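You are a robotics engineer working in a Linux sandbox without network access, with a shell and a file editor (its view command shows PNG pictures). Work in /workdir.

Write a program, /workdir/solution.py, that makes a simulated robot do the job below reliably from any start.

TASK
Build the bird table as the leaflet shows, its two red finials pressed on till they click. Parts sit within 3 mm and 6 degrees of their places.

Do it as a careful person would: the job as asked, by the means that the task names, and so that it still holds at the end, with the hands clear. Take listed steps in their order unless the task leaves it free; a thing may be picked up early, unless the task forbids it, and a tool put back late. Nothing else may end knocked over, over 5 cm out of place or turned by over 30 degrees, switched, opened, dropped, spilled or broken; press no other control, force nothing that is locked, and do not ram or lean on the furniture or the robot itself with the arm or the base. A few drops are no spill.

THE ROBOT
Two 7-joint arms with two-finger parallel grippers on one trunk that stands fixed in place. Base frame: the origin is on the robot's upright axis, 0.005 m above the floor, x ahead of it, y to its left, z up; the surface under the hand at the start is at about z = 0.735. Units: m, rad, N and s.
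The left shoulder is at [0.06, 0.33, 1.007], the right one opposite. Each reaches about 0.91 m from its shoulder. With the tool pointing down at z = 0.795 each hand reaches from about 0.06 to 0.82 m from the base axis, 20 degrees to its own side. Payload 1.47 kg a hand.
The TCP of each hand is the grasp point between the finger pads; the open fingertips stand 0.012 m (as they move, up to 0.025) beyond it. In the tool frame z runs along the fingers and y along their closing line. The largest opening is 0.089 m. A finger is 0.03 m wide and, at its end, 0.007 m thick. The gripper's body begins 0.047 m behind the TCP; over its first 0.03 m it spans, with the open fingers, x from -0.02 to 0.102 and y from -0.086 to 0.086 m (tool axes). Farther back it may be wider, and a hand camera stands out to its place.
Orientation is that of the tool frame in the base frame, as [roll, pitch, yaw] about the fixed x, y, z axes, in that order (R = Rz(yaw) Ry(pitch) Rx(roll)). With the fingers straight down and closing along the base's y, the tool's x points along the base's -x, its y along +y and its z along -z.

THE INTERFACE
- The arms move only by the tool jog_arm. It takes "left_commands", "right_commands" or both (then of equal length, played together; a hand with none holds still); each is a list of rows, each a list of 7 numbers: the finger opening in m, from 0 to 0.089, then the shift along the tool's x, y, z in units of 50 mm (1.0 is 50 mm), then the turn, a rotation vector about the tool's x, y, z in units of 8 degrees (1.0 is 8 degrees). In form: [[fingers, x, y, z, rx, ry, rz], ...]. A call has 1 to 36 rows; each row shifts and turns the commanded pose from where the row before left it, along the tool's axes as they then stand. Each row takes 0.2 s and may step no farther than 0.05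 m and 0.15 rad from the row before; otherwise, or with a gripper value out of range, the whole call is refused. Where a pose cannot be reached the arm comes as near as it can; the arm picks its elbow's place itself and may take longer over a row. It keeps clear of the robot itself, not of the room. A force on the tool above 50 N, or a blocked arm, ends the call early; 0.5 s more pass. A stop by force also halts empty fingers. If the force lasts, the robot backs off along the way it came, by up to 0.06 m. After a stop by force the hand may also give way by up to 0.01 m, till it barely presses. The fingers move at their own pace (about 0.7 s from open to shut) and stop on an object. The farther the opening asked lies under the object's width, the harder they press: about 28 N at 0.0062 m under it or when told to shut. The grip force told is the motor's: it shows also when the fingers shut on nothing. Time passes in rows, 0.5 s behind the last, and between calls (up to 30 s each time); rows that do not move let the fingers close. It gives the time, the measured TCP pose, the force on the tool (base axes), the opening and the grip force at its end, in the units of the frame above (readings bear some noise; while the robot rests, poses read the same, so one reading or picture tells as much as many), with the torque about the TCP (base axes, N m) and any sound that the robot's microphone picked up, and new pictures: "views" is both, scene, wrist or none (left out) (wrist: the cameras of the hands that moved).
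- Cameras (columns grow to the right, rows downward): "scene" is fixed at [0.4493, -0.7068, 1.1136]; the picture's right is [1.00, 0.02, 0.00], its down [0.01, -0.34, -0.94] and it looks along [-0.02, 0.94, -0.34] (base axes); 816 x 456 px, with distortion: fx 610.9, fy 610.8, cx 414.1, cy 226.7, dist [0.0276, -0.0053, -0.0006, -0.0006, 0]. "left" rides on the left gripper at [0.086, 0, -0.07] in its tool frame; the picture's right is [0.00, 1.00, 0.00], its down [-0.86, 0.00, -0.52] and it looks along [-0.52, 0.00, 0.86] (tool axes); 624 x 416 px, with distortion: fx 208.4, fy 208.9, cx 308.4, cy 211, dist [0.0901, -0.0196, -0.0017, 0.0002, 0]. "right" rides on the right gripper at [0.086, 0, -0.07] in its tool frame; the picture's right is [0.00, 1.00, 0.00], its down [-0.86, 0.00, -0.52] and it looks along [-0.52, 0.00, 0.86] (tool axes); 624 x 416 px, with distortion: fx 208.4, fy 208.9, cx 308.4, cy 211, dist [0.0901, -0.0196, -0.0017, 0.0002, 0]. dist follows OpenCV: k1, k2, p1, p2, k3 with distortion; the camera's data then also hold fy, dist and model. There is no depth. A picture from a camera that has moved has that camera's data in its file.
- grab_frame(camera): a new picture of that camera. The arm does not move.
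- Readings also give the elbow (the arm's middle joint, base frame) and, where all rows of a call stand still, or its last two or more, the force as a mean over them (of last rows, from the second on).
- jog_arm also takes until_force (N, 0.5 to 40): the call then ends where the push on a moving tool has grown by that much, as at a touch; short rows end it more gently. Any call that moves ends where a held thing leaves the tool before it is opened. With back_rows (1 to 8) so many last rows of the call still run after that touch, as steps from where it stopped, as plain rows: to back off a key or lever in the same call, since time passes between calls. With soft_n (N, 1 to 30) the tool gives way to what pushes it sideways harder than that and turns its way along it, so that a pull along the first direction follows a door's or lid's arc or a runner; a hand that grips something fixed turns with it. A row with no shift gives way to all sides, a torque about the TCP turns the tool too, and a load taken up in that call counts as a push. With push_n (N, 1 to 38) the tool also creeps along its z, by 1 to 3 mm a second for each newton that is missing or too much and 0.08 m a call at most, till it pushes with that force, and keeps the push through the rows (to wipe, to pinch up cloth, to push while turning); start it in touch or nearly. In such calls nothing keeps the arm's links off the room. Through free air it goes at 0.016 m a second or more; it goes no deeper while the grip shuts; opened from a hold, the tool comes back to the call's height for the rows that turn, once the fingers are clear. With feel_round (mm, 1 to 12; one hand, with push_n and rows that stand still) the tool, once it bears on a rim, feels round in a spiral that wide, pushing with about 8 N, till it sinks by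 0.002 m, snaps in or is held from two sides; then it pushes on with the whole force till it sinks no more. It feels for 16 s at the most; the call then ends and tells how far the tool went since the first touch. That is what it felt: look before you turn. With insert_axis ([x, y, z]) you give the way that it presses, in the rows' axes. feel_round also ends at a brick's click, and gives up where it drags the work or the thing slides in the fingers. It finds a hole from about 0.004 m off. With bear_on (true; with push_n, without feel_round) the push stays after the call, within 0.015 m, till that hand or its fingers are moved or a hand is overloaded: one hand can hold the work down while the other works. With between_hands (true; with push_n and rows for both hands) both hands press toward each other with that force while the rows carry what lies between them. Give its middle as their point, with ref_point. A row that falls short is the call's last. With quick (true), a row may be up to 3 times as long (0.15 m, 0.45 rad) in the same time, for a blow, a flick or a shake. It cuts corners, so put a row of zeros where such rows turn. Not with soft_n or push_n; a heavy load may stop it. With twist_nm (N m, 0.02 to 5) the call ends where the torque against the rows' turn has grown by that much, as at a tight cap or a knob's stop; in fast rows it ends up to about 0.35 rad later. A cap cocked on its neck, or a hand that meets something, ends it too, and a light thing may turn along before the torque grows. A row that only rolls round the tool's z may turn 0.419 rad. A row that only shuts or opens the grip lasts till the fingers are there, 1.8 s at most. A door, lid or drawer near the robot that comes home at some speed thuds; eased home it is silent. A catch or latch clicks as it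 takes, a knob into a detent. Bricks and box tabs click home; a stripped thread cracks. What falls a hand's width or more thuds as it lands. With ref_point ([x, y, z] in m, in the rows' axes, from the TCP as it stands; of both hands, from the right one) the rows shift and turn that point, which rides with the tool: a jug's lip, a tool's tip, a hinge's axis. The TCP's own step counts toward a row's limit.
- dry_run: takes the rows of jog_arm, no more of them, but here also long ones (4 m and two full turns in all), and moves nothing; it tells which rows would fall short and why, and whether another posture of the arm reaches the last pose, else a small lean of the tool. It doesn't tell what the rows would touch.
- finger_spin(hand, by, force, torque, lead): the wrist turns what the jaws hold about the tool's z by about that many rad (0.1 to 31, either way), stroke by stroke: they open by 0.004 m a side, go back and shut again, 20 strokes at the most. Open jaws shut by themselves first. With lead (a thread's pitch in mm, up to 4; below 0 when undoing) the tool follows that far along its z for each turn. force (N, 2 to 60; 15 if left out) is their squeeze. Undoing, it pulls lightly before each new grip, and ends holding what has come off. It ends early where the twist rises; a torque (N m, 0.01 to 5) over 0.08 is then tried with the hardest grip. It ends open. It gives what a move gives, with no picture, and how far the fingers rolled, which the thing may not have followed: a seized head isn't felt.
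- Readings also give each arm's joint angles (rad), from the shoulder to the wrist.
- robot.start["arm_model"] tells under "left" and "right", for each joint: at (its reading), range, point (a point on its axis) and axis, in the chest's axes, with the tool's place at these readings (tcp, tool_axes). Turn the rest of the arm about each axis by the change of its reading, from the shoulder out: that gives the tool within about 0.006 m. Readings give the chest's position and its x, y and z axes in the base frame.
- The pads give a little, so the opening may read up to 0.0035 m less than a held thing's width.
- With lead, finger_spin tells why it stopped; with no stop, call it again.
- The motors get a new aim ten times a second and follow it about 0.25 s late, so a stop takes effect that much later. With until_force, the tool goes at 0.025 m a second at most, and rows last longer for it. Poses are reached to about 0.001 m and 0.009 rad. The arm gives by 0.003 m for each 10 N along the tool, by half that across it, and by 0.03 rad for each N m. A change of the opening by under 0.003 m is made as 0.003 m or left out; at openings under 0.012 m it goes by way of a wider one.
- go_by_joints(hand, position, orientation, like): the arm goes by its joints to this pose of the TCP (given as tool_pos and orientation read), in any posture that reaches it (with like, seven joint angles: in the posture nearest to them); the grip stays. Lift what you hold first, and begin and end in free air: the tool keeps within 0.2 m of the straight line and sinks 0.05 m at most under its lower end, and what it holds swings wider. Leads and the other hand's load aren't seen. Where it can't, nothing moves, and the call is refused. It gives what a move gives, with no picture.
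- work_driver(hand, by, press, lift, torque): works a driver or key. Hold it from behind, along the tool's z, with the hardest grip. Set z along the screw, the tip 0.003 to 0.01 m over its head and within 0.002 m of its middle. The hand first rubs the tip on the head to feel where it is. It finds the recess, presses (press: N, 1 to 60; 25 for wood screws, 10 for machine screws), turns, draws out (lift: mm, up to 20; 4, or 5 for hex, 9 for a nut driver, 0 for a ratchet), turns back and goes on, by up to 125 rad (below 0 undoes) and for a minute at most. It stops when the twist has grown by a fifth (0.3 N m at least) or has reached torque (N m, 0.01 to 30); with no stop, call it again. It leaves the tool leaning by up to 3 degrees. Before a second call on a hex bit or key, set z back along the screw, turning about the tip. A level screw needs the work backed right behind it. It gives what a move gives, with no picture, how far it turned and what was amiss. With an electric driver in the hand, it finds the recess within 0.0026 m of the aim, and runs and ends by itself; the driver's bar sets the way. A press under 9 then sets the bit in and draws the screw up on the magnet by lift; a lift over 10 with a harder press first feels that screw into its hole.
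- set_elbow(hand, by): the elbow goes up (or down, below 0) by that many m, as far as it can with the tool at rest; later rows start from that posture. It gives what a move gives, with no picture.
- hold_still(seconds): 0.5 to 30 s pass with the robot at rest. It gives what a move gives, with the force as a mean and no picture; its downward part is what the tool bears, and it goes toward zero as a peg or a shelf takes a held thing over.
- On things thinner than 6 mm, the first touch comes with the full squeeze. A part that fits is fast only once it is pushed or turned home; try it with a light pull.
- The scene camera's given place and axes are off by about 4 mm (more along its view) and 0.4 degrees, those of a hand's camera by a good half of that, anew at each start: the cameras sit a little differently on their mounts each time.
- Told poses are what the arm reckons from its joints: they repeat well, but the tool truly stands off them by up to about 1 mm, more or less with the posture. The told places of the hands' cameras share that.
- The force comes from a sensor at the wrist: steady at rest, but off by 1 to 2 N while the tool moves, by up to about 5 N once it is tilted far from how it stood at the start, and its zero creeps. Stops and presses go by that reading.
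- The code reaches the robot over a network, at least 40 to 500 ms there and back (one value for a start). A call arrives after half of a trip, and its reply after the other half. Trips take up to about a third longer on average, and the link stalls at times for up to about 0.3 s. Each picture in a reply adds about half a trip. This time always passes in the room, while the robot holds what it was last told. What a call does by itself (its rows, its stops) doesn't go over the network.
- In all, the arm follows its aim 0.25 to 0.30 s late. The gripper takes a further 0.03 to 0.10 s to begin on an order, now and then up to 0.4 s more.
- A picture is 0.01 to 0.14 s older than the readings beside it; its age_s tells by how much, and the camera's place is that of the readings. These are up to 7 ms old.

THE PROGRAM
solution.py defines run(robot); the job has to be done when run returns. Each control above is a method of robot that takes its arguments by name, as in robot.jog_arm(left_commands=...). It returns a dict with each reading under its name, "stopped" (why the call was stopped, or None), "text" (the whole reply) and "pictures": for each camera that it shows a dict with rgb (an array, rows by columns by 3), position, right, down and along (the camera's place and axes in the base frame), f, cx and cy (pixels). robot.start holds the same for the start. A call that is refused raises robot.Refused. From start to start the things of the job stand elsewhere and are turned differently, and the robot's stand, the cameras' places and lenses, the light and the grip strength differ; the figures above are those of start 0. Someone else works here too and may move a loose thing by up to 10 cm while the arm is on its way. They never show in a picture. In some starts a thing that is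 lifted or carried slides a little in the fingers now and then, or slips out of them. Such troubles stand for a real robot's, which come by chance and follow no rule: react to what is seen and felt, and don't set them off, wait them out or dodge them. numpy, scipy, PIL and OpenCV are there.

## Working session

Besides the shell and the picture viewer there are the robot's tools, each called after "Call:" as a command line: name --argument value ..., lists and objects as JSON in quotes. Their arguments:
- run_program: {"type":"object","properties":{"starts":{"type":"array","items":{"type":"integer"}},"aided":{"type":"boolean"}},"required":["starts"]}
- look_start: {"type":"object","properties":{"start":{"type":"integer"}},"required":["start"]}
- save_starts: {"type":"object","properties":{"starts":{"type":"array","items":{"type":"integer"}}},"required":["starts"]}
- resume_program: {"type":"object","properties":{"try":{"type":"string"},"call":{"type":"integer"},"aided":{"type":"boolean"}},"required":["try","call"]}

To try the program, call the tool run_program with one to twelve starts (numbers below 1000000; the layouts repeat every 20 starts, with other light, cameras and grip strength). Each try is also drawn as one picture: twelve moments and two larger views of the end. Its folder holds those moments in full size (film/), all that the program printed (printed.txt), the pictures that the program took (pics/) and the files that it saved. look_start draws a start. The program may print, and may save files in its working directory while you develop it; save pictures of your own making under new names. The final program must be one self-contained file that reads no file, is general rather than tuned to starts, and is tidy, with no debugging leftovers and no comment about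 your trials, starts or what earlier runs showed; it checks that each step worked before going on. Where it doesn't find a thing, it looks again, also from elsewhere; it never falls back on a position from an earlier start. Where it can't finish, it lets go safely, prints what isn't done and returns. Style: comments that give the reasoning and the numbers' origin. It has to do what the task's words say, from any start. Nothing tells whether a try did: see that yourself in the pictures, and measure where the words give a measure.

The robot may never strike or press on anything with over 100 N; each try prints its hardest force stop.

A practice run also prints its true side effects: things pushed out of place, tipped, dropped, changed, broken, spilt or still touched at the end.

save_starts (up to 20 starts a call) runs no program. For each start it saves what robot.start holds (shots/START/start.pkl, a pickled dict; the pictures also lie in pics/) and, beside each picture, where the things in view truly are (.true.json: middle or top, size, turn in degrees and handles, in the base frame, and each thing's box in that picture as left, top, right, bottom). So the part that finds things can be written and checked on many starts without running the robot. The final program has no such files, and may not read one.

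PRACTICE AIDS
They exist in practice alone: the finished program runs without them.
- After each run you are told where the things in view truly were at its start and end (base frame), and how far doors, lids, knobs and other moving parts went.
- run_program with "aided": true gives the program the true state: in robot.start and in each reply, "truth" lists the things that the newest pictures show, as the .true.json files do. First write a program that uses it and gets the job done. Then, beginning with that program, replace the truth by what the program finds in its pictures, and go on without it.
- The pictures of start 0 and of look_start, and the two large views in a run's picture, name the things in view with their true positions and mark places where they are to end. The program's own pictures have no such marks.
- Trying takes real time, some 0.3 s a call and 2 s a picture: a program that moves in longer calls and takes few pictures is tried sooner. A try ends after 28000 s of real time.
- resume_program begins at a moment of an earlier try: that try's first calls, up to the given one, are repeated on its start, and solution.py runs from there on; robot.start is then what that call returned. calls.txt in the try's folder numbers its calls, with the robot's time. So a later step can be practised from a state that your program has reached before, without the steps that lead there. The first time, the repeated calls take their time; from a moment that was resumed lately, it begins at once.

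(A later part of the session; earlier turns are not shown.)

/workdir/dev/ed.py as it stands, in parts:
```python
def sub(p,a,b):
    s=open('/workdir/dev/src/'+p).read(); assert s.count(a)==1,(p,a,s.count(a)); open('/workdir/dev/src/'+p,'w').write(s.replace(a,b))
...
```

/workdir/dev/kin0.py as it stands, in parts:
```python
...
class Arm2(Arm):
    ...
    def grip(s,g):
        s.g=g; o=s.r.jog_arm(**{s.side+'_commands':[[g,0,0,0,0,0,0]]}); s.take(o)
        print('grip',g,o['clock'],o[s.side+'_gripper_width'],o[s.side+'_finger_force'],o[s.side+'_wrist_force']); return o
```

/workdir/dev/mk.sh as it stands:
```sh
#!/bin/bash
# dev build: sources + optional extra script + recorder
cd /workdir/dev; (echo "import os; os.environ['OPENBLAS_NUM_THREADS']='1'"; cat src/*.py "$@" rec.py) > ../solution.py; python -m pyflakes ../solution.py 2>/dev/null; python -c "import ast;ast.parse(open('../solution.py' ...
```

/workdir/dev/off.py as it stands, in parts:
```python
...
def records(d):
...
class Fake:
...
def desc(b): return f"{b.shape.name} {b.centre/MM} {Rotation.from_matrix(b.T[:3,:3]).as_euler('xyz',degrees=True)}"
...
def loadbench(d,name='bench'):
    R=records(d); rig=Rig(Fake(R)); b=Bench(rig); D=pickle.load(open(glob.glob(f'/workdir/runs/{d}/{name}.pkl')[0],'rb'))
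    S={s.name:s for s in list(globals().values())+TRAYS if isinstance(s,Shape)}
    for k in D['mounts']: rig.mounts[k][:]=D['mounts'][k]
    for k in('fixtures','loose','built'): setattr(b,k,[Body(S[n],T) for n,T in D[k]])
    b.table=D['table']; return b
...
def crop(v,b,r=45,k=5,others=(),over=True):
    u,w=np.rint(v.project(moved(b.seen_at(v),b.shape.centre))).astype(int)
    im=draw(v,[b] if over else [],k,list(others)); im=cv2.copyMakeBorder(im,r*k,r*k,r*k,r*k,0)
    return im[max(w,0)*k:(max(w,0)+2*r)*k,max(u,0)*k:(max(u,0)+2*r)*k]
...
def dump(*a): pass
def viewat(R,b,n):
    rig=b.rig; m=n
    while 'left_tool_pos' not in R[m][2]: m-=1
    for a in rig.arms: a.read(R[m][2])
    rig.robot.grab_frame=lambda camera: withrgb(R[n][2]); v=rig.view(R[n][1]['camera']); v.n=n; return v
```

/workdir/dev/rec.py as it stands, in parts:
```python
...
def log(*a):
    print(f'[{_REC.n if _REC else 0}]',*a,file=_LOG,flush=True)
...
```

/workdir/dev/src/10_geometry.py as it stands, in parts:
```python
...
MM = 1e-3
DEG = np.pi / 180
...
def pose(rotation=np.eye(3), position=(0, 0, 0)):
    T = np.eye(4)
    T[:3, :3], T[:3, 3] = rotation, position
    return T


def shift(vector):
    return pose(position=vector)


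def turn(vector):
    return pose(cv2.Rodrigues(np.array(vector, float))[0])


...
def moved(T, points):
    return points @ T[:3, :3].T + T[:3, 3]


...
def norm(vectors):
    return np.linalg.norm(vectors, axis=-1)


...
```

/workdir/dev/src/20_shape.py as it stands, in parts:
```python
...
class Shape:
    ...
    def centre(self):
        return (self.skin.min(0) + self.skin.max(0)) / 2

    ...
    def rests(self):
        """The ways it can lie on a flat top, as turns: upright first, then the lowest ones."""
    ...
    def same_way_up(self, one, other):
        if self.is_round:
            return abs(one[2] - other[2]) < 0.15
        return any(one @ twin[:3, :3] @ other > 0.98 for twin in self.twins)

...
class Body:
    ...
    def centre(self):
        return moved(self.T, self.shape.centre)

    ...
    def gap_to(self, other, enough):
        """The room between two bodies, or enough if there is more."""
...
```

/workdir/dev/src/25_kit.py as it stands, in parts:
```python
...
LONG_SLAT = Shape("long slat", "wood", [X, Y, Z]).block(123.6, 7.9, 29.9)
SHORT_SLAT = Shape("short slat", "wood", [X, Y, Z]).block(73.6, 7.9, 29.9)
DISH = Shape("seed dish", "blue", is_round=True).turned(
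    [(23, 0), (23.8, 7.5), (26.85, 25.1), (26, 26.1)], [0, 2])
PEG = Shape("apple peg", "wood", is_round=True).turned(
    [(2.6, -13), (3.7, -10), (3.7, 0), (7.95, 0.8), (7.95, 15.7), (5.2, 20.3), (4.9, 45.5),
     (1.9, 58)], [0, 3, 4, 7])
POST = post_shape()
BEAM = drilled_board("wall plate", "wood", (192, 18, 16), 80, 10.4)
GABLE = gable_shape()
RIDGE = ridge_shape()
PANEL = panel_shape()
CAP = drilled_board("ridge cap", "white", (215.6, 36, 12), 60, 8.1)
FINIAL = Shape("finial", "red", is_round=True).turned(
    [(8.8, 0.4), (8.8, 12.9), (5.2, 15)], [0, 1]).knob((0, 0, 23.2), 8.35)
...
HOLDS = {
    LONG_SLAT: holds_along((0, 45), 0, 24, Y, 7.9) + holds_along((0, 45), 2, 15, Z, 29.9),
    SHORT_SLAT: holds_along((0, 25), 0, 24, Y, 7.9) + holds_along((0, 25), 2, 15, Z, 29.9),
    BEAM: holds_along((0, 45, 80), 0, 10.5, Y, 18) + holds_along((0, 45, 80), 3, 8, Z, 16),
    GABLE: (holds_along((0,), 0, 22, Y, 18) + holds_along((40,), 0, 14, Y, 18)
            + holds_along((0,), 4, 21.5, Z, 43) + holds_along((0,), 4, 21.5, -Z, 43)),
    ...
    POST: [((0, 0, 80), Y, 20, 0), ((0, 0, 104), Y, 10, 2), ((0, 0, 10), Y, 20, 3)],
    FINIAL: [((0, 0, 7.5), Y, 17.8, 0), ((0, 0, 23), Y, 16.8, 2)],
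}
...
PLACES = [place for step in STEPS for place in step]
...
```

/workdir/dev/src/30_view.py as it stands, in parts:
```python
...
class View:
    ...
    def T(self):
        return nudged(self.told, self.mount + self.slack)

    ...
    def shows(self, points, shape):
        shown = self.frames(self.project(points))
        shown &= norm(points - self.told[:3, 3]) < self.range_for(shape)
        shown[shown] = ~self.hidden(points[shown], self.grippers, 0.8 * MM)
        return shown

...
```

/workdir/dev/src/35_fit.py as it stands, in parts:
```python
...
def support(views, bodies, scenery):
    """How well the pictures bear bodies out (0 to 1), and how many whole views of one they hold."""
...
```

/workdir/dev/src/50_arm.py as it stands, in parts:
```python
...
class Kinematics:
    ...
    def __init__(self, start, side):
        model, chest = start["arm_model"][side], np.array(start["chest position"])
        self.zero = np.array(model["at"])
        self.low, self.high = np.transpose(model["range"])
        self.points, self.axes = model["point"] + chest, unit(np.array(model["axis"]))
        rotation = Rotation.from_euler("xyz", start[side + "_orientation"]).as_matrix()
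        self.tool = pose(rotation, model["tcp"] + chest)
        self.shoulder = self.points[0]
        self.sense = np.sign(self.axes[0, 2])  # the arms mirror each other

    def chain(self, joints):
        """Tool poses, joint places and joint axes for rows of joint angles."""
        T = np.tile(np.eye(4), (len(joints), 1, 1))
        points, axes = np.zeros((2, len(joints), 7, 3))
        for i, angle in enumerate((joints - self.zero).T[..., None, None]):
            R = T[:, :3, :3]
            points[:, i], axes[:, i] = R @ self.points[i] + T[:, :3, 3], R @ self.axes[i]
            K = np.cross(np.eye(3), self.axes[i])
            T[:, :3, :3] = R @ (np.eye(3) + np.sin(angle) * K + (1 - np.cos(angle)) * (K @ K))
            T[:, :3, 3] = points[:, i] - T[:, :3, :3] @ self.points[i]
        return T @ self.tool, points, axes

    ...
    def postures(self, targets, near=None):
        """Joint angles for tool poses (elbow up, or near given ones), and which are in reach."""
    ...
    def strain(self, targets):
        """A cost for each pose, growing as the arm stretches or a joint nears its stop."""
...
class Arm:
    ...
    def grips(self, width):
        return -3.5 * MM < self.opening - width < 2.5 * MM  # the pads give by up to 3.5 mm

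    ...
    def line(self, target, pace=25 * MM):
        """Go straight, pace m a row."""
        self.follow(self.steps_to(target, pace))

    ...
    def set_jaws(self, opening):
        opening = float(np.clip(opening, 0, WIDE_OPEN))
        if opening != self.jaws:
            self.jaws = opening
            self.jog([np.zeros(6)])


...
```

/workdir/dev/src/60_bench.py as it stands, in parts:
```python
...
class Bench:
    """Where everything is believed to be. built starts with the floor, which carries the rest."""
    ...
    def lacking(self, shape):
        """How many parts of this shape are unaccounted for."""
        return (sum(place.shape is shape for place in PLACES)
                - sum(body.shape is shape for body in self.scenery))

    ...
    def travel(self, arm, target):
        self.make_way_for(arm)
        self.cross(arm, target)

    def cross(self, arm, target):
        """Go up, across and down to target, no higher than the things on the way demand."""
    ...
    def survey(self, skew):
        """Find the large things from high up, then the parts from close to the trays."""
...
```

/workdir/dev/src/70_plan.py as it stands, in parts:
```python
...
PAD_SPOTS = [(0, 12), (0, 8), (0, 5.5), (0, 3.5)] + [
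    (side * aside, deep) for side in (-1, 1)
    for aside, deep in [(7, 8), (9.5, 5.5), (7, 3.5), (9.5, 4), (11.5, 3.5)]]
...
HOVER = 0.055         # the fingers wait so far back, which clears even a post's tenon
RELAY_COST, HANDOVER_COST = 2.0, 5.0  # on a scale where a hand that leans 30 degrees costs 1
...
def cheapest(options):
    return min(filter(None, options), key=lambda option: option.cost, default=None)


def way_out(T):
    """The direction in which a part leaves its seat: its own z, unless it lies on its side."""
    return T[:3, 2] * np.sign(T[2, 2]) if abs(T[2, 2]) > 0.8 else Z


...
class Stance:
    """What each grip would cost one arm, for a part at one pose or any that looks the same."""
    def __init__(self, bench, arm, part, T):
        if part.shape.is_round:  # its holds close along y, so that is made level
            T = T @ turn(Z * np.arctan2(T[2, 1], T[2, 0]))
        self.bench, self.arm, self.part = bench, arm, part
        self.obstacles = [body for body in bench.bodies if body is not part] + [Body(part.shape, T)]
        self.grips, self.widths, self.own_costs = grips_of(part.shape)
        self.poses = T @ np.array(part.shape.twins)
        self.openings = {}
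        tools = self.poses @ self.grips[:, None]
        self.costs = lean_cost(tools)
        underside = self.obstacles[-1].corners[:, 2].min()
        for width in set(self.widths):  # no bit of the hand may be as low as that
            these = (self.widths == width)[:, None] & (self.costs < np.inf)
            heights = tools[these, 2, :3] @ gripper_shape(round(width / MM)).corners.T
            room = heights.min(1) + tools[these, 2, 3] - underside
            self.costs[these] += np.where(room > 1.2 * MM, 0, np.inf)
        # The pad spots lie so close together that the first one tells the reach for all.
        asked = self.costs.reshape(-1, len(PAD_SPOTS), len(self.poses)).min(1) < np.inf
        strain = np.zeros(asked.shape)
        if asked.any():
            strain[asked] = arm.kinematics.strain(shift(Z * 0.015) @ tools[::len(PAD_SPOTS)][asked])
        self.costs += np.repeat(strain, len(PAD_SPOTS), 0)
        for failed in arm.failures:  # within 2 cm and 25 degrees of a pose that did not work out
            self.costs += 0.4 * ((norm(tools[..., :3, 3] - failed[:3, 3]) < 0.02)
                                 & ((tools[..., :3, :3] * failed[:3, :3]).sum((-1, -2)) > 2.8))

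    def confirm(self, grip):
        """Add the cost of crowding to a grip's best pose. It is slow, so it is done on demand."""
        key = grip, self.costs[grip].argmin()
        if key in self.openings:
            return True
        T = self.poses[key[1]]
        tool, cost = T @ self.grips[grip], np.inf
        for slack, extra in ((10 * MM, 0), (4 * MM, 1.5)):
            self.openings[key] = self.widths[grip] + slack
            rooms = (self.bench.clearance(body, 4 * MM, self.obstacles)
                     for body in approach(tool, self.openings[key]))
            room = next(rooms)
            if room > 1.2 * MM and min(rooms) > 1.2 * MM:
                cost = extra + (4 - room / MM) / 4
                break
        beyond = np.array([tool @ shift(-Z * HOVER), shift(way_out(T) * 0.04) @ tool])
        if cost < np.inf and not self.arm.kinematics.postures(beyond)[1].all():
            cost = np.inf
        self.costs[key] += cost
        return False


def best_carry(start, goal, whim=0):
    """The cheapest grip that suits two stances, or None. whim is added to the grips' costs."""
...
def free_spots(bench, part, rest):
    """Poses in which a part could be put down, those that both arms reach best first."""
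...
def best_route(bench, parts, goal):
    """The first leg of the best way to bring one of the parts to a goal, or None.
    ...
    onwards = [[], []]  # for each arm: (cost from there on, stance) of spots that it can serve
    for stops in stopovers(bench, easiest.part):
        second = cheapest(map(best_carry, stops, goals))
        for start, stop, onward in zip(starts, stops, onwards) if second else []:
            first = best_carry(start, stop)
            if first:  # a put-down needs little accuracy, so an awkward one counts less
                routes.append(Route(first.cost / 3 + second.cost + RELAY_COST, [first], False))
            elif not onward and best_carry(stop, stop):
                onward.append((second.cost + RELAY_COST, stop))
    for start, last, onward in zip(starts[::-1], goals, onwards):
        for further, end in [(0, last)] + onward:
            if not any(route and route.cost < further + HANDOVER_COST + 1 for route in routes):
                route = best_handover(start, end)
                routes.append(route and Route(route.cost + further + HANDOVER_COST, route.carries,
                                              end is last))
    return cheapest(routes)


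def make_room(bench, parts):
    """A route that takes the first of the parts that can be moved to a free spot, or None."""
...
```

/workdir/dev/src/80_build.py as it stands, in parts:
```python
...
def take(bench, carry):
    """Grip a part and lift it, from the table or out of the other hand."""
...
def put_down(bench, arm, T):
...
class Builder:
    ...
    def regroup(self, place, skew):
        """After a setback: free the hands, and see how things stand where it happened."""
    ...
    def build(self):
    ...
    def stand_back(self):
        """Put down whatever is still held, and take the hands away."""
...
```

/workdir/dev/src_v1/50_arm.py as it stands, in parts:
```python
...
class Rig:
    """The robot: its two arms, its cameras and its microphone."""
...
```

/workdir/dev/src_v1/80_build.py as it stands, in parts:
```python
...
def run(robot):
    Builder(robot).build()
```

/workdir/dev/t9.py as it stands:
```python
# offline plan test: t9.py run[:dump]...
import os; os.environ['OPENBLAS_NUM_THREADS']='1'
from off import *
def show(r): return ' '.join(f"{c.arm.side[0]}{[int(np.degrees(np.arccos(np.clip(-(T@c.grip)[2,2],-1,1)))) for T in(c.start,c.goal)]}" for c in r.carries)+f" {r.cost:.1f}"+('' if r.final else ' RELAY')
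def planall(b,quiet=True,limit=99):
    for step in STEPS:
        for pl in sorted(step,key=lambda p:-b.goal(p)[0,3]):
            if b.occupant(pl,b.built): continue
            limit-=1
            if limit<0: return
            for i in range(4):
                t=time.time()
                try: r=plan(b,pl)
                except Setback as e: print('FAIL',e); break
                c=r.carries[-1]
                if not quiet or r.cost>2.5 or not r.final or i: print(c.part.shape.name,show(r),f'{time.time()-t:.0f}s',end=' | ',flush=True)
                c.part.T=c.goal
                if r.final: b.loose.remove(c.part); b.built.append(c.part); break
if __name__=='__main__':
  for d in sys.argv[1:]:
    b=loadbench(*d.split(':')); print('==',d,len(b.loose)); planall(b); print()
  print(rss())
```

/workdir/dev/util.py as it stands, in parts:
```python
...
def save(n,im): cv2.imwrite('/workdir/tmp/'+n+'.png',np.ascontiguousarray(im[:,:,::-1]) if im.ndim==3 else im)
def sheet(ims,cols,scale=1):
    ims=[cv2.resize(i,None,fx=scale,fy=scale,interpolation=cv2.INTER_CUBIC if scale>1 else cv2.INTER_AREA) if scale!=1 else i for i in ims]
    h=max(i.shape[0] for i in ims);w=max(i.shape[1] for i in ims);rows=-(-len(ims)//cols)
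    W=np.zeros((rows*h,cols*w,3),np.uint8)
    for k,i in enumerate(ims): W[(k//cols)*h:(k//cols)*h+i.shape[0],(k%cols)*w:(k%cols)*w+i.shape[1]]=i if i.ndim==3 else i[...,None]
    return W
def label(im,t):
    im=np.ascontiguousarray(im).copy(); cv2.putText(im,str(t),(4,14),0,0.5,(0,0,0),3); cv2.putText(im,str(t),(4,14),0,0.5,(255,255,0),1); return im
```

```bash
kill -- -$(cat /tmp/bash_jobs.1000/01cfa2ed8051/pid); cd /workdir/dev; cat > t15.py <<'EOF'
from t9 import *
for d in ['012_start%d'%i for i in (60,62,63,64,65,66,67,68,69,70,71,72)]+['008_start33','008_start35','008_start37','008_start38','008_start39','009_start41']:
    b=loadbench(d); print(d,'lack',[s.name for s in HOLDS if b.lacking(s)],'floor',(b.built[0].centre[:2]/MM).round(),[( (x.centre/MM).round().tolist(),x.T[:3,2].round(1).tolist()) for x in b.loose if x.shape is FINIAL],round(b.table/MM))
import cProfile,pstats
b=loadbench('012_start70','stuck')
cProfile.run('planall(b,limit=1)','/tmp/p'); pstats.Stats('/tmp/p').sort_stats('cumtime').print_stats(22)
EOF
python t15.py | cut -c1-200
```

```text
012_start60 lack ['post'] floor [482. 226.] [([665.0, -176.0, 763.0], [-0.0, 0.0, 1.0]), ([611.0, -155.0, 756.0], [-1.0, -0.0, -0.1])] 736
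012_start62 lack [] floor [541. 213.] [([653.0, -186.0, 759.0], [-0.0, 0.0, 1.0]), ([603.0, -187.0, 759.0], [-0.0, 0.0, 1.0])] 732
012_start63 lack [] floor [549. 126.] [([549.0, -298.0, 759.0], [-0.0, 0.0, 1.0]), ([586.0, -303.0, 752.0], [0.2, -1.0, -0.1])] 731
012_start64 lack [] floor [640.  59.] [([595.0, -338.0, 764.0], [0.5, 0.9, -0.1]), ([733.0, -362.0, 754.0], [-0.7, 0.7, -0.1])] 744
012_start65 lack [] floor [625. 320.] [([772.0, -79.0, 773.0], [-0.0, 0.0, 1.0]), ([722.0, -87.0, 773.0], [-0.0, 0.0, 1.0])] 745
012_start66 lack [] floor [555. 180.] [([639.0, -225.0, 774.0], [-0.0, 0.0, 1.0]), ([364.0, -247.0, 767.0], [0.1, -1.0, -0.1])] 746
012_start67 lack [] floor [537.  89.] [([642.0, -349.0, 769.0], [-0.0, 0.0, 1.0]), ([726.0, -342.0, 750.0], [-0.1, 1.0, -0.1])] 741
012_start68 lack ['post'] floor [654.  54.] [([556.0, -356.0, 761.0], [-0.0, 0.0, 1.0]), ([641.0, -359.0, 742.0], [-0.3, -0.9, -0.1])] 733
012_start69 lack [] floor [617.  59.] [([660.0, -360.0, 769.0], [-0.0, 0.0, 1.0]), ([710.0, -360.0, 769.0], [-0.0, 0.0, 1.0])] 741
012_start70 lack [] floor [658. 234.] [([700.0, -164.0, 753.0], [-0.6, 0.8, -0.1]), ([766.0, -202.0, 753.0], [0.9, -0.5, -0.1])] 733
012_start71 lack ['post'] floor [599. 115.] [([655.0, -275.0, 771.0], [1.0, -0.1, -0.1]), ([771.0, -318.0, 760.0], [0.0, 1.0, -0.1])] 750
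012_start72 lack [] floor [572. 258.] [([616.0, -148.0, 770.0], [-0.0, 0.0, 1.0]), ([764.0, -155.0, 751.0], [-0.3, 1.0, -0.1])] 743
008_start33 lack [] floor [575. 303.] [([642.0, -96.0, 750.0], [-0.7, -0.7, -0.1]), ([693.0, -69.0, 749.0], [0.0, -1.0, -0.0])] 730
008_start35 lack [] floor [510. 325.] [([440.0, -95.0, 762.0], [-0.5, -0.9, -0.1]), ([730.0, -36.0, 752.0], [0.1, -1.0, -0.0])] 743
008_start37 lack [] floor [620.  77.] [([678.0, -313.0, 755.0], [0.5, 0.9, -0.0]), ([770.0, -295.0, 750.0], [-0.0, 0.0, 1.0])] 735
008_start38 lack [] floor [516. 149.] [([561.0, -286.0, 772.0], [-0.0, -0.0, 1.0]), ([619.0, -267.0, 764.0], [-0.6, 0.8, -0.1])] 744
008_start39 lack [] floor [642. 196.] [([708.0, -174.0, 751.0], [-0.9, 0.5, -0.1]), ([765.0, -205.0, 751.0], [-0.3, -0.9, -0.0])] 731
009_start41 lack [] floor [489. 170.] [([672.0, -221.0, 776.0], [-0.0, 0.0, 1.0]), ([720.0, -210.0, 776.0], [-0.0, 0.0, 1.0])] 748
finial l[48, 45] 6.9 RELAY 102s | finial l[0, 0] 1.8 3s | Mon Jan  4 10:43:11 2027    /tmp/p

         97857278 function calls (97802650 primitive calls) in 104.642 seconds

   Ordered by: cumulative time
   List reduced from 260 to 22 due to restriction <22>

   ncalls  tottime  percall  cumtime  percall filename:lineno(function)
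        1    0.000    0.000  104.643  104.643 {built-in method builtins.exec}
        1    0.000    0.000  104.643  104.643 <string>:1(<module>)
        1    0.000    0.000  104.643  104.643 /workdir/dev/t9.py:5(planall)
        2    0.000    0.000  104.638   52.319 /workdir/dev/src/70_plan.py:237(plan)
        2    0.006    0.003  104.637   52.319 /workdir/dev/src/70_plan.py:191(best_route)
      778    0.090    0.000   97.031    0.125 /workdir/dev/src/70_plan.py:102(best_carry)
     9050    0.234    0.000   95.662    0.011 /workdir/dev/src/70_plan.py:80(confirm)
     4018    7.504    0.002   80.002    0.020 /workdir/dev/src/50_arm.py:50(postures)
81651/27029    0.062    0.000   59.871    0.002 {built-in method builtins.min}
    58/54    0.000    0.000   57.003    1.056 /workdir/dev/src/70_plan.py:20(cheapest)
   100450   18.148    0.000   53.386    0.001 /workdir/dev/src/50_arm.py:26(chain)
   361536    2.367    0.000   21.329    0.000 /workdir/dev/src/20_shape.py:254(gap_to)
    15061    0.207    0.000   20.559    0.001 /workdir/dev/src/60_bench.py:48(clearance)
    21446    0.049    0.000   20.439    0.001 /workdir/dev/src/70_plan.py:89(<genexpr>)
     6692    0.008    0.000   11.811    0.002 {built-in method builtins.next}
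   124661    6.220    0.000    9.435    0.000 /workdir/dev/src/20_shape.py:248(distance)
        2    0.008    0.004    6.573    3.286 /workdir/dev/src/70_plan.py:139(best_handover)
      112    0.296    0.003    5.884    0.053 /workdir/dev/src/70_plan.py:54(__init__)
  1727671    5.646    0.000    5.646    0.000 {method 'reduce' of 'numpy.ufunc' objects}
```

```bash
cd /workdir/dev; cat > t16.py <<'EOF'
from t9 import *
ims=[]
for d in ['012_start%d'%i for i in (64,66,67,68,71,72)]+['008_start35']:
    R=records(d); b=loadbench(d)
    V=[viewat(R,b,n) for n in range(1,36) if R[n][0]=='grab_frame' and R[n][1]['camera']!='scene']
    for x in b.loose:
        if x.shape is FINIAL and abs(x.T[2,2])<0.5:
            gaps=sorted((round(x.gap_to(o,0.03)/MM,1),o.shape.name) for o in b.bodies if o is not x)[:2]; print(d,desc(x),gaps)
            v=max(V,key=lambda v:v.shows(x.centre[None],FINIAL)[0]*support([v],[x],b.bodies)[1]/norm(v.T[:3,3]-x.centre))
            ims.append(label(crop(v,x,45,4,over=False),d[-2:]))
save('a',sheet(ims,4,1))
EOF
python t16.py
```

```text
012_start64 finial [ 594.71 -338.15  764.43] [-116.85   81.61  -53.74] [(np.float64(0.5), 'tray of small parts'), (np.float64(13.0), 'apple peg')]
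012_start64 finial [ 732.79 -362.31  753.56] [-116.84   81.61   15.31] [(np.float64(21.6), 'tray of small parts'), (30.0, 'apple peg')]
012_start66 finial [ 363.69 -246.62  766.75] [-116.8    81.61  157.84] [(np.float64(0.7), 'tray of small parts'), (np.float64(21.3), 'short slat')]
012_start67 finial [ 725.74 -341.65  750.44] [-116.86   81.61  -22.07] [(np.float64(1.3), 'tray of small parts'), (30.0, 'apple peg')]
012_start68 finial [ 641.49 -358.97  742.12] [-116.84   81.61  135.25] [(np.float64(2.3), 'tray of small parts'), (np.float64(19.2), 'ridge beam')]
012_start71 finial [ 655.14 -274.6   770.99] [-116.81   81.61 -124.53] [(np.float64(1.0), 'tray of small parts'), (np.float64(15.7), 'apple peg')]
012_start71 finial [ 770.65 -317.87  759.7 ] [-116.85   81.61  -27.42] [(np.float64(9.6), 'tray of small parts'), (30.0, 'apple peg')]
012_start72 finial [ 763.82 -154.62  751.43] [-116.87   81.6    -9.37] [(30.0, 'apple peg'), (30.0, 'finial')]
008_start35 finial [439.57 -94.73 762.17] [ 93.42  -7.47 -27.56] [(np.float64(0.5), 'tray of small parts'), (np.float64(11.2), 'seed dish')]
008_start35 finial [730.41 -35.52 751.56] [92.57 -7.5   5.  ] [(np.float64(17.2), 'tray of small parts'), (30.0, 'apple peg')]
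```

View /workdir/tmp/a.png

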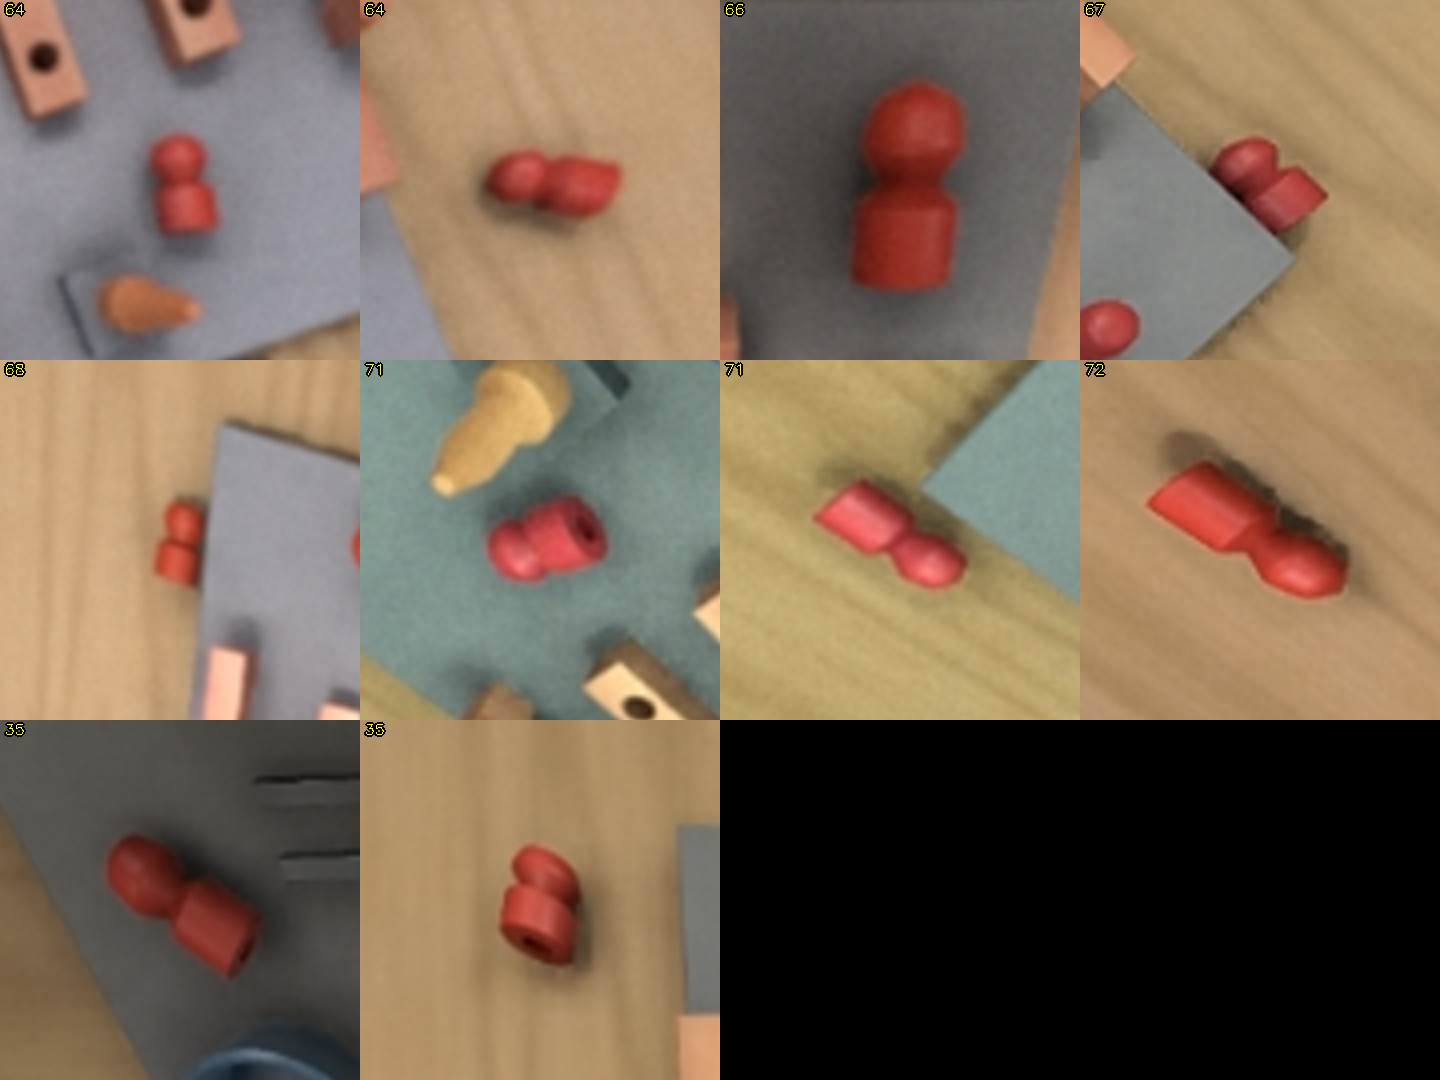

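```bash
cd /workdir/dev; python - <<'EOF'
from ed import *
sub('25_kit.py','''    FINIAL: [((0, 0, 7.5), Y, 17.8, 0), ((0, 0, 23), Y, 16.8, 2)],''','''    FINIAL: [((0, 0, 7.5), Y, 17.8, 0), ((0, 0, 23.2), Y, 16.8, 2),
             ((0, 0, 16), Z, 31.3, 3), ((0, 0, 16), -Z, 31.3, 3)],''')
sub('70_plan.py','''        strain = np.zeros(asked.shape)
        if asked.any():
            strain[asked] = arm.kinematics.strain(shift(Z * 0.015) @ tools[::len(PAD_SPOTS)][asked])
''','''        strain = np.zeros(asked.shape)
        if asked.any():
            first = tools[::len(PAD_SPOTS)][asked]
            strain[asked] = arm.kinematics.strain(shift(Z * 0.015) @ first)
            for beyond in (first @ shift(-Z * HOVER), shift(way_out(T) * 0.045) @ first):
                strain[asked] += np.where(arm.kinematics.postures(beyond)[1], 0, np.inf)
''')
sub('70_plan.py','''        T = self.poses[key[1]]
        tool, cost = T @ self.grips[grip], np.inf
''','''        tool, cost = self.poses[key[1]] @ self.grips[grip], np.inf
''')
sub('70_plan.py','''        beyond = np.array([tool @ shift(-Z * HOVER), shift(way_out(T) * 0.04) @ tool])
        if cost < np.inf and not self.arm.kinematics.postures(beyond)[1].all():
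            cost = np.inf
''','')
sub('50_arm.py','''        rotation = Rotation.from_euler("xyz", start[side''','''        self.crosses = np.cross(np.eye(3), self.axes[:, None])  # for Rodrigues' formula
        rotation = Rotation.from_euler("xyz", start[side''')
sub('50_arm.py','''            K = np.cross(np.eye(3), self.axes[i])
''','''            K = self.crosses[i]
''')
sub('70_plan.py','''                onward.append((second.cost + RELAY_COST, stop))
''','''                onward.append((second.cost + RELAY_COST, stop))
        if len(routes) > 16:
            break
''')
EOF
cat > t15.py <<'EOF'
from t9 import *
import cProfile,pstats
b=loadbench('012_start70','stuck')
cProfile.run('planall(b,limit=2)','/tmp/p'); pstats.Stats('/tmp/p').sort_stats('cumtime').print_stats(18)
EOF
timeout 500 python t15.py | cut -c1-200
```

```text
finial l[48, 45] 6.8 RELAY 14s | finial l[0, 0] 1.8 2s | finial r[11, 11] 11.7 RELAY 39s | finial l[48, 45] 6.5 RELAY 14s | finial l[0, 0] 1.4 1s | Mon Jan  4 10:44:59 2027    /tmp/p

         20963802 function calls (20872394 primitive calls) in 70.514 seconds

   Ordered by: cumulative time
   List reduced from 259 to 18 due to restriction <18>

   ncalls  tottime  percall  cumtime  percall filename:lineno(function)
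        1    0.000    0.000   70.518   70.518 {built-in method builtins.exec}
        1    0.000    0.000   70.517   70.517 <string>:1(<module>)
        1    0.000    0.000   70.517   70.517 /workdir/dev/t9.py:5(planall)
        5    0.001    0.000   70.512   14.102 /workdir/dev/src/70_plan.py:238(plan)
        5    0.007    0.001   70.510   14.102 /workdir/dev/src/70_plan.py:190(best_route)
     2658    0.176    0.000   34.538    0.013 /workdir/dev/src/70_plan.py:101(best_carry)
   591647    3.502    0.000   33.849    0.000 /workdir/dev/src/20_shape.py:254(gap_to)
    15130    0.201    0.000   31.270    0.002 /workdir/dev/src/70_plan.py:83(confirm)
      156    0.575    0.004   31.005    0.199 /workdir/dev/src/70_plan.py:54(__init__)
    24613    0.306    0.000   30.808    0.001 /workdir/dev/src/60_bench.py:48(clearance)
      482    6.378    0.013   30.502    0.063 /workdir/dev/src/50_arm.py:51(postures)
    33632    0.062    0.000   30.421    0.001 /workdir/dev/src/70_plan.py:91(<genexpr>)
124556/33157    0.094    0.000   27.275    0.001 {built-in method builtins.min}
       67    0.002    0.000   25.390    0.379 /workdir/dev/src/70_plan.py:180(stopovers)
    90/83    0.000    0.000   21.964    0.265 /workdir/dev/src/70_plan.py:20(cheapest)
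   181345   10.095    0.000   15.547    0.000 /workdir/dev/src/20_shape.py:248(distance)
     9535    0.014    0.000   14.803    0.002 {built-in method builtins.next}
        8    0.040    0.005   11.805    1.476 /workdir/dev/src/70_plan.py:138(best_handover)
```

```bash
cd /workdir/dev; cat > t13.py <<'EOF'
# survey replay: t13.py run...
import os; os.environ['OPENBLAS_NUM_THREADS']='1'
import off
from off import *
def resurvey(d,verbose=False):
    L=[]; off.log=lambda *a: L.append(' '.join(map(str,a)))
    R=records(d); rig=Rig(Fake(R)); b=Bench(rig)
    ns=iter([n for n in range(1,45) if R[n][0]=='grab_frame'])
    view=Rig.view
    def nxt(*a):
        del rig.view; v=viewat(R,b,next(ns)); rig.view=nxt; V.append(v); return v
    V=[]; rig.view=nxt
    b.look_from=lambda arm,poses:[nxt() for _ in poses]
    t=time.time(); b.survey(0); del rig.view
    if verbose: print('\n'.join(L))
    print(d,'lack',[s.name for s in HOLDS if b.lacking(s)],round(time.time()-t),'s',[l[6:10] for l in L[:4]],L[-1],rss(),flush=True)
    return R,b,V
if __name__=='__main__':
    for d in sys.argv[1:]: resurvey(d,len(sys.argv)==2)
EOF
(python t13.py 012_start60 > ../tmp/o1 2>&1 & python t13.py 012_start{68,71} > ../tmp/o2 2>&1; wait); cat ../tmp/o1 ../tmp/o2 | cut -c1-260
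```

```text
found 0.45 floor [482.4  224.04 743.36] [ -0.53  -1.7  -39.  ]
found 0.57 tray [418.58 541.18 742.49] [ 0.52  0.19 17.05]
found 0.53 tray [507.39 -79.05 742.37] [-0.09 -0.28  9.14]
found 0.74 leaflet [805.75 172.56 873.13] [ -0.05  -0.25 -79.01]
found 0 0.6 roof panel [419.48 577.58 754.68] [  0.31  -0.22 -73.37]
found 0 0.55 roof panel [301.6  542.3  753.95] [  0.36  -0.55 -73.15]
found 0 0.71 ridge cap [517.22 606.66 757.66] [  0.45   0.01 106.75]
found 0 0.61 ridge beam [642.39 -22.07 772.06] [-2.16 -0.04 99.05]
found 0 0.79 wall plate [543.9  -33.23 753.67] [-0.51  0.29 98.83]
found 0 0.77 wall plate [593.53 -25.4  753.61] [-1.05  0.24 98.87]
found 0 0.64 gable [442.43 -27.02 767.48] [ 0.12  0.43 98.83]
found 0 0.64 gable [491.84 -19.36 767.62] [-0.05  0.41 98.81]
found 0 0.56 post [474.59 426.81 812.59] [-0.   -0.02  0.01]
found 0 0.51 post [542.09 447.09 812.36] [-0.01 -0.02  0.01]
found 0 0.46 post [407.68 406.68 812.45] [-0.01 -0.03  0.01]
found 0 0.41 post [340.82 386.46 812.1 ] [ 0.   -0.02 -0.01]
found 0 0.69 long slat [396.21 -24.03 760.62] [ 0.59  0.11 99.  ]
found 0 0.68 long slat [353.75 -30.84 760.81] [ 0.9   0.07 98.94]
found 0 0.71 short slat [ 446.99 -126.38  761.54] [-0.27 -0.09 11.07]
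found 0 0.69 short slat [ 375.08 -166.42  761.21] [ 0.74  0.45 98.85]
found 0 0.59 apple peg [ 564.34 -191.94  783.15] [-0.01 -0.01 -0.  ]
found 0 0.62 seed dish [ 502.36 -183.69  760.05] [-0.01 -0.   -0.04]
found 0 0.67 finial [ 665.   -176.27  763.23] [-0.   -0.    1.26]
found 0 0.64 finial [ 611.03 -155.27  755.62] [-120.8    81.31   62.58]
table 0.7355162142244173 {'scene': array([ 1.17,  0.8 ,  0.43,  0.67, -0.06,  0.15]), 'left': array([ 0.44, -0.04,  8.09,  0.23, -0.01, -0.08]), 'right': array([-0.16,  0.57, -2.9 , -0.22,  0.27, -0.2 ])}
supports [0.65 0.67 0.8  0.69 0.9  0.88 0.74 0.72 0.64 0.63 0.63 0.65 0.81 0.84 0.83 0.84 0.79 0.68 0.81 0.73]
012_start60 lack [] 67 s ['0.45', '0.57', '0.53', '0.74'] supports [0.65 0.67 0.8  0.69 0.9  0.88 0.74 0.72 0.64 0.63 0.63 0.65 0.81 0.84 0.83 0.84 0.79 0.68 0.81 0.73] ['281', '257', '205']
012_start68 lack [] 69 s ['0.58', '0.61', '0.51', '0.67'] supports [0.65 0.66 0.79 0.72 0.86 0.86 0.71 0.7  0.68 0.68 0.69 0.71 0.8  0.8  0.77 0.8  0.73 0.69 0.78 0.64] ['279', '261', '208']
012_start71 lack [] 58 s ['0.45', '0.57', '0.52', '0.71'] supports [0.64 0.63 0.73 0.69 0.89 0.87 0.72 0.7  0.61 0.6  0.54 0.8  0.74 0.77 0.75 0.72 0.57 0.73 0.57 0.57] ['329', '252', '199']
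```

```bash
cd /workdir/dev; cat > exC.py <<'EOF'
def show(r): return ' '.join(f"{c.arm.side[0]}{[int(np.degrees(np.arccos(np.clip(-(T@c.grip)[2,2],-1,1)))) for T in(c.start,c.goal)]} {(c.grip[:3,3]/MM).round()}" for c in r.carries)+f" {r.cost:.1f}"+('' if r.final else ' RELAY')
def drop(B,shape,roll=40):
    b=B.bench; part=[x for x in b.loose if x.shape is shape][0]
    c=cheapest(best_carry(s,s) for s in [Stance(b,a,part,part.T) for a in b.rig.arms]); arm=c.arm
    T=next(itertools.islice(free_spots(b,part,shape.rests[-1]),3,None)); spot=moved(T,shape.centre)
    take(b,c); now=moved(arm.T@arm.held.T,shape.centre)
    b.travel(arm,shift((spot-now)*(1,1,0)+Z*0.04)@arm.aim); arm.line(arm.aim@turn(X*roll*DEG))
    arm.held=None; arm.set_jaws(c.width+0.02); log('DROPPED',shape.name)
    B.carries=[c]; B.regroup([p for p in PLACES if p.shape is shape][0],0); arm.failures.clear()
def upright(B,part,hand=False):
    b=B.bench; shape=part.shape
    for i in range(4):
        if shape.same_way_up(part.T[2,:3],Z): log('UPRIGHT',desc(part)); return
        T=next(free_spots(b,part,pose())); r=best_route(b,[part],T) or make_room(b,[part])
        log('PLAN',desc(part),r and show(r))
        if not r: return
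        try:
            B.carries=r.carries
            for c in r.carries: take(b,c); b.rig.view('scene')
            put_down(b,c.arm,c.goal)
        except Setback as e: log('SETBACK',e)
        rest=[x for x in b.loose[:-1] if x is not part]
        B.regroup([p for p in PLACES if p.shape is shape][0],0)
        part=[x for x in b.loose if x.shape is shape][-1]
_full=run
def run(robot):
    global HANDOVER_COST
    n=int(os.getcwd().split('start')[-1].split('/')[0])
    if n not in (70,67,72,62,64): return _full(robot)
    B=Builder(robot); B.survey(); b=B.bench; dump(b,'bench')
    if n in(70,67,64):
        HANDOVER_COST=-20 if n==64 else 30
        for part in [x for x in b.loose if x.shape is FINIAL]: upright(B,part)
        for k in range(2):
            drop(B,FINIAL,55); upright(B,b.loose[-1])
    if n==72:
        for shape in SHORT_SLAT,LONG_SLAT,PEG,DISH,POST:
            drop(B,shape); B.order=[p for p in PLACES if p.shape is shape]
            try: B.build()
            except Setback as e: log('GAVE UP',e); B.stand_back()
    if n==62:
        for shape in BEAM,GABLE,RIDGE,CAP,PANEL:
            try: drop(B,shape); upright(B,b.loose[-1])
            except Setback as e: log('GAVE UP',e); B.stand_back()
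    B.stand_back()
EOF
./mk.sh exC.py
```

```text
(no output)
```

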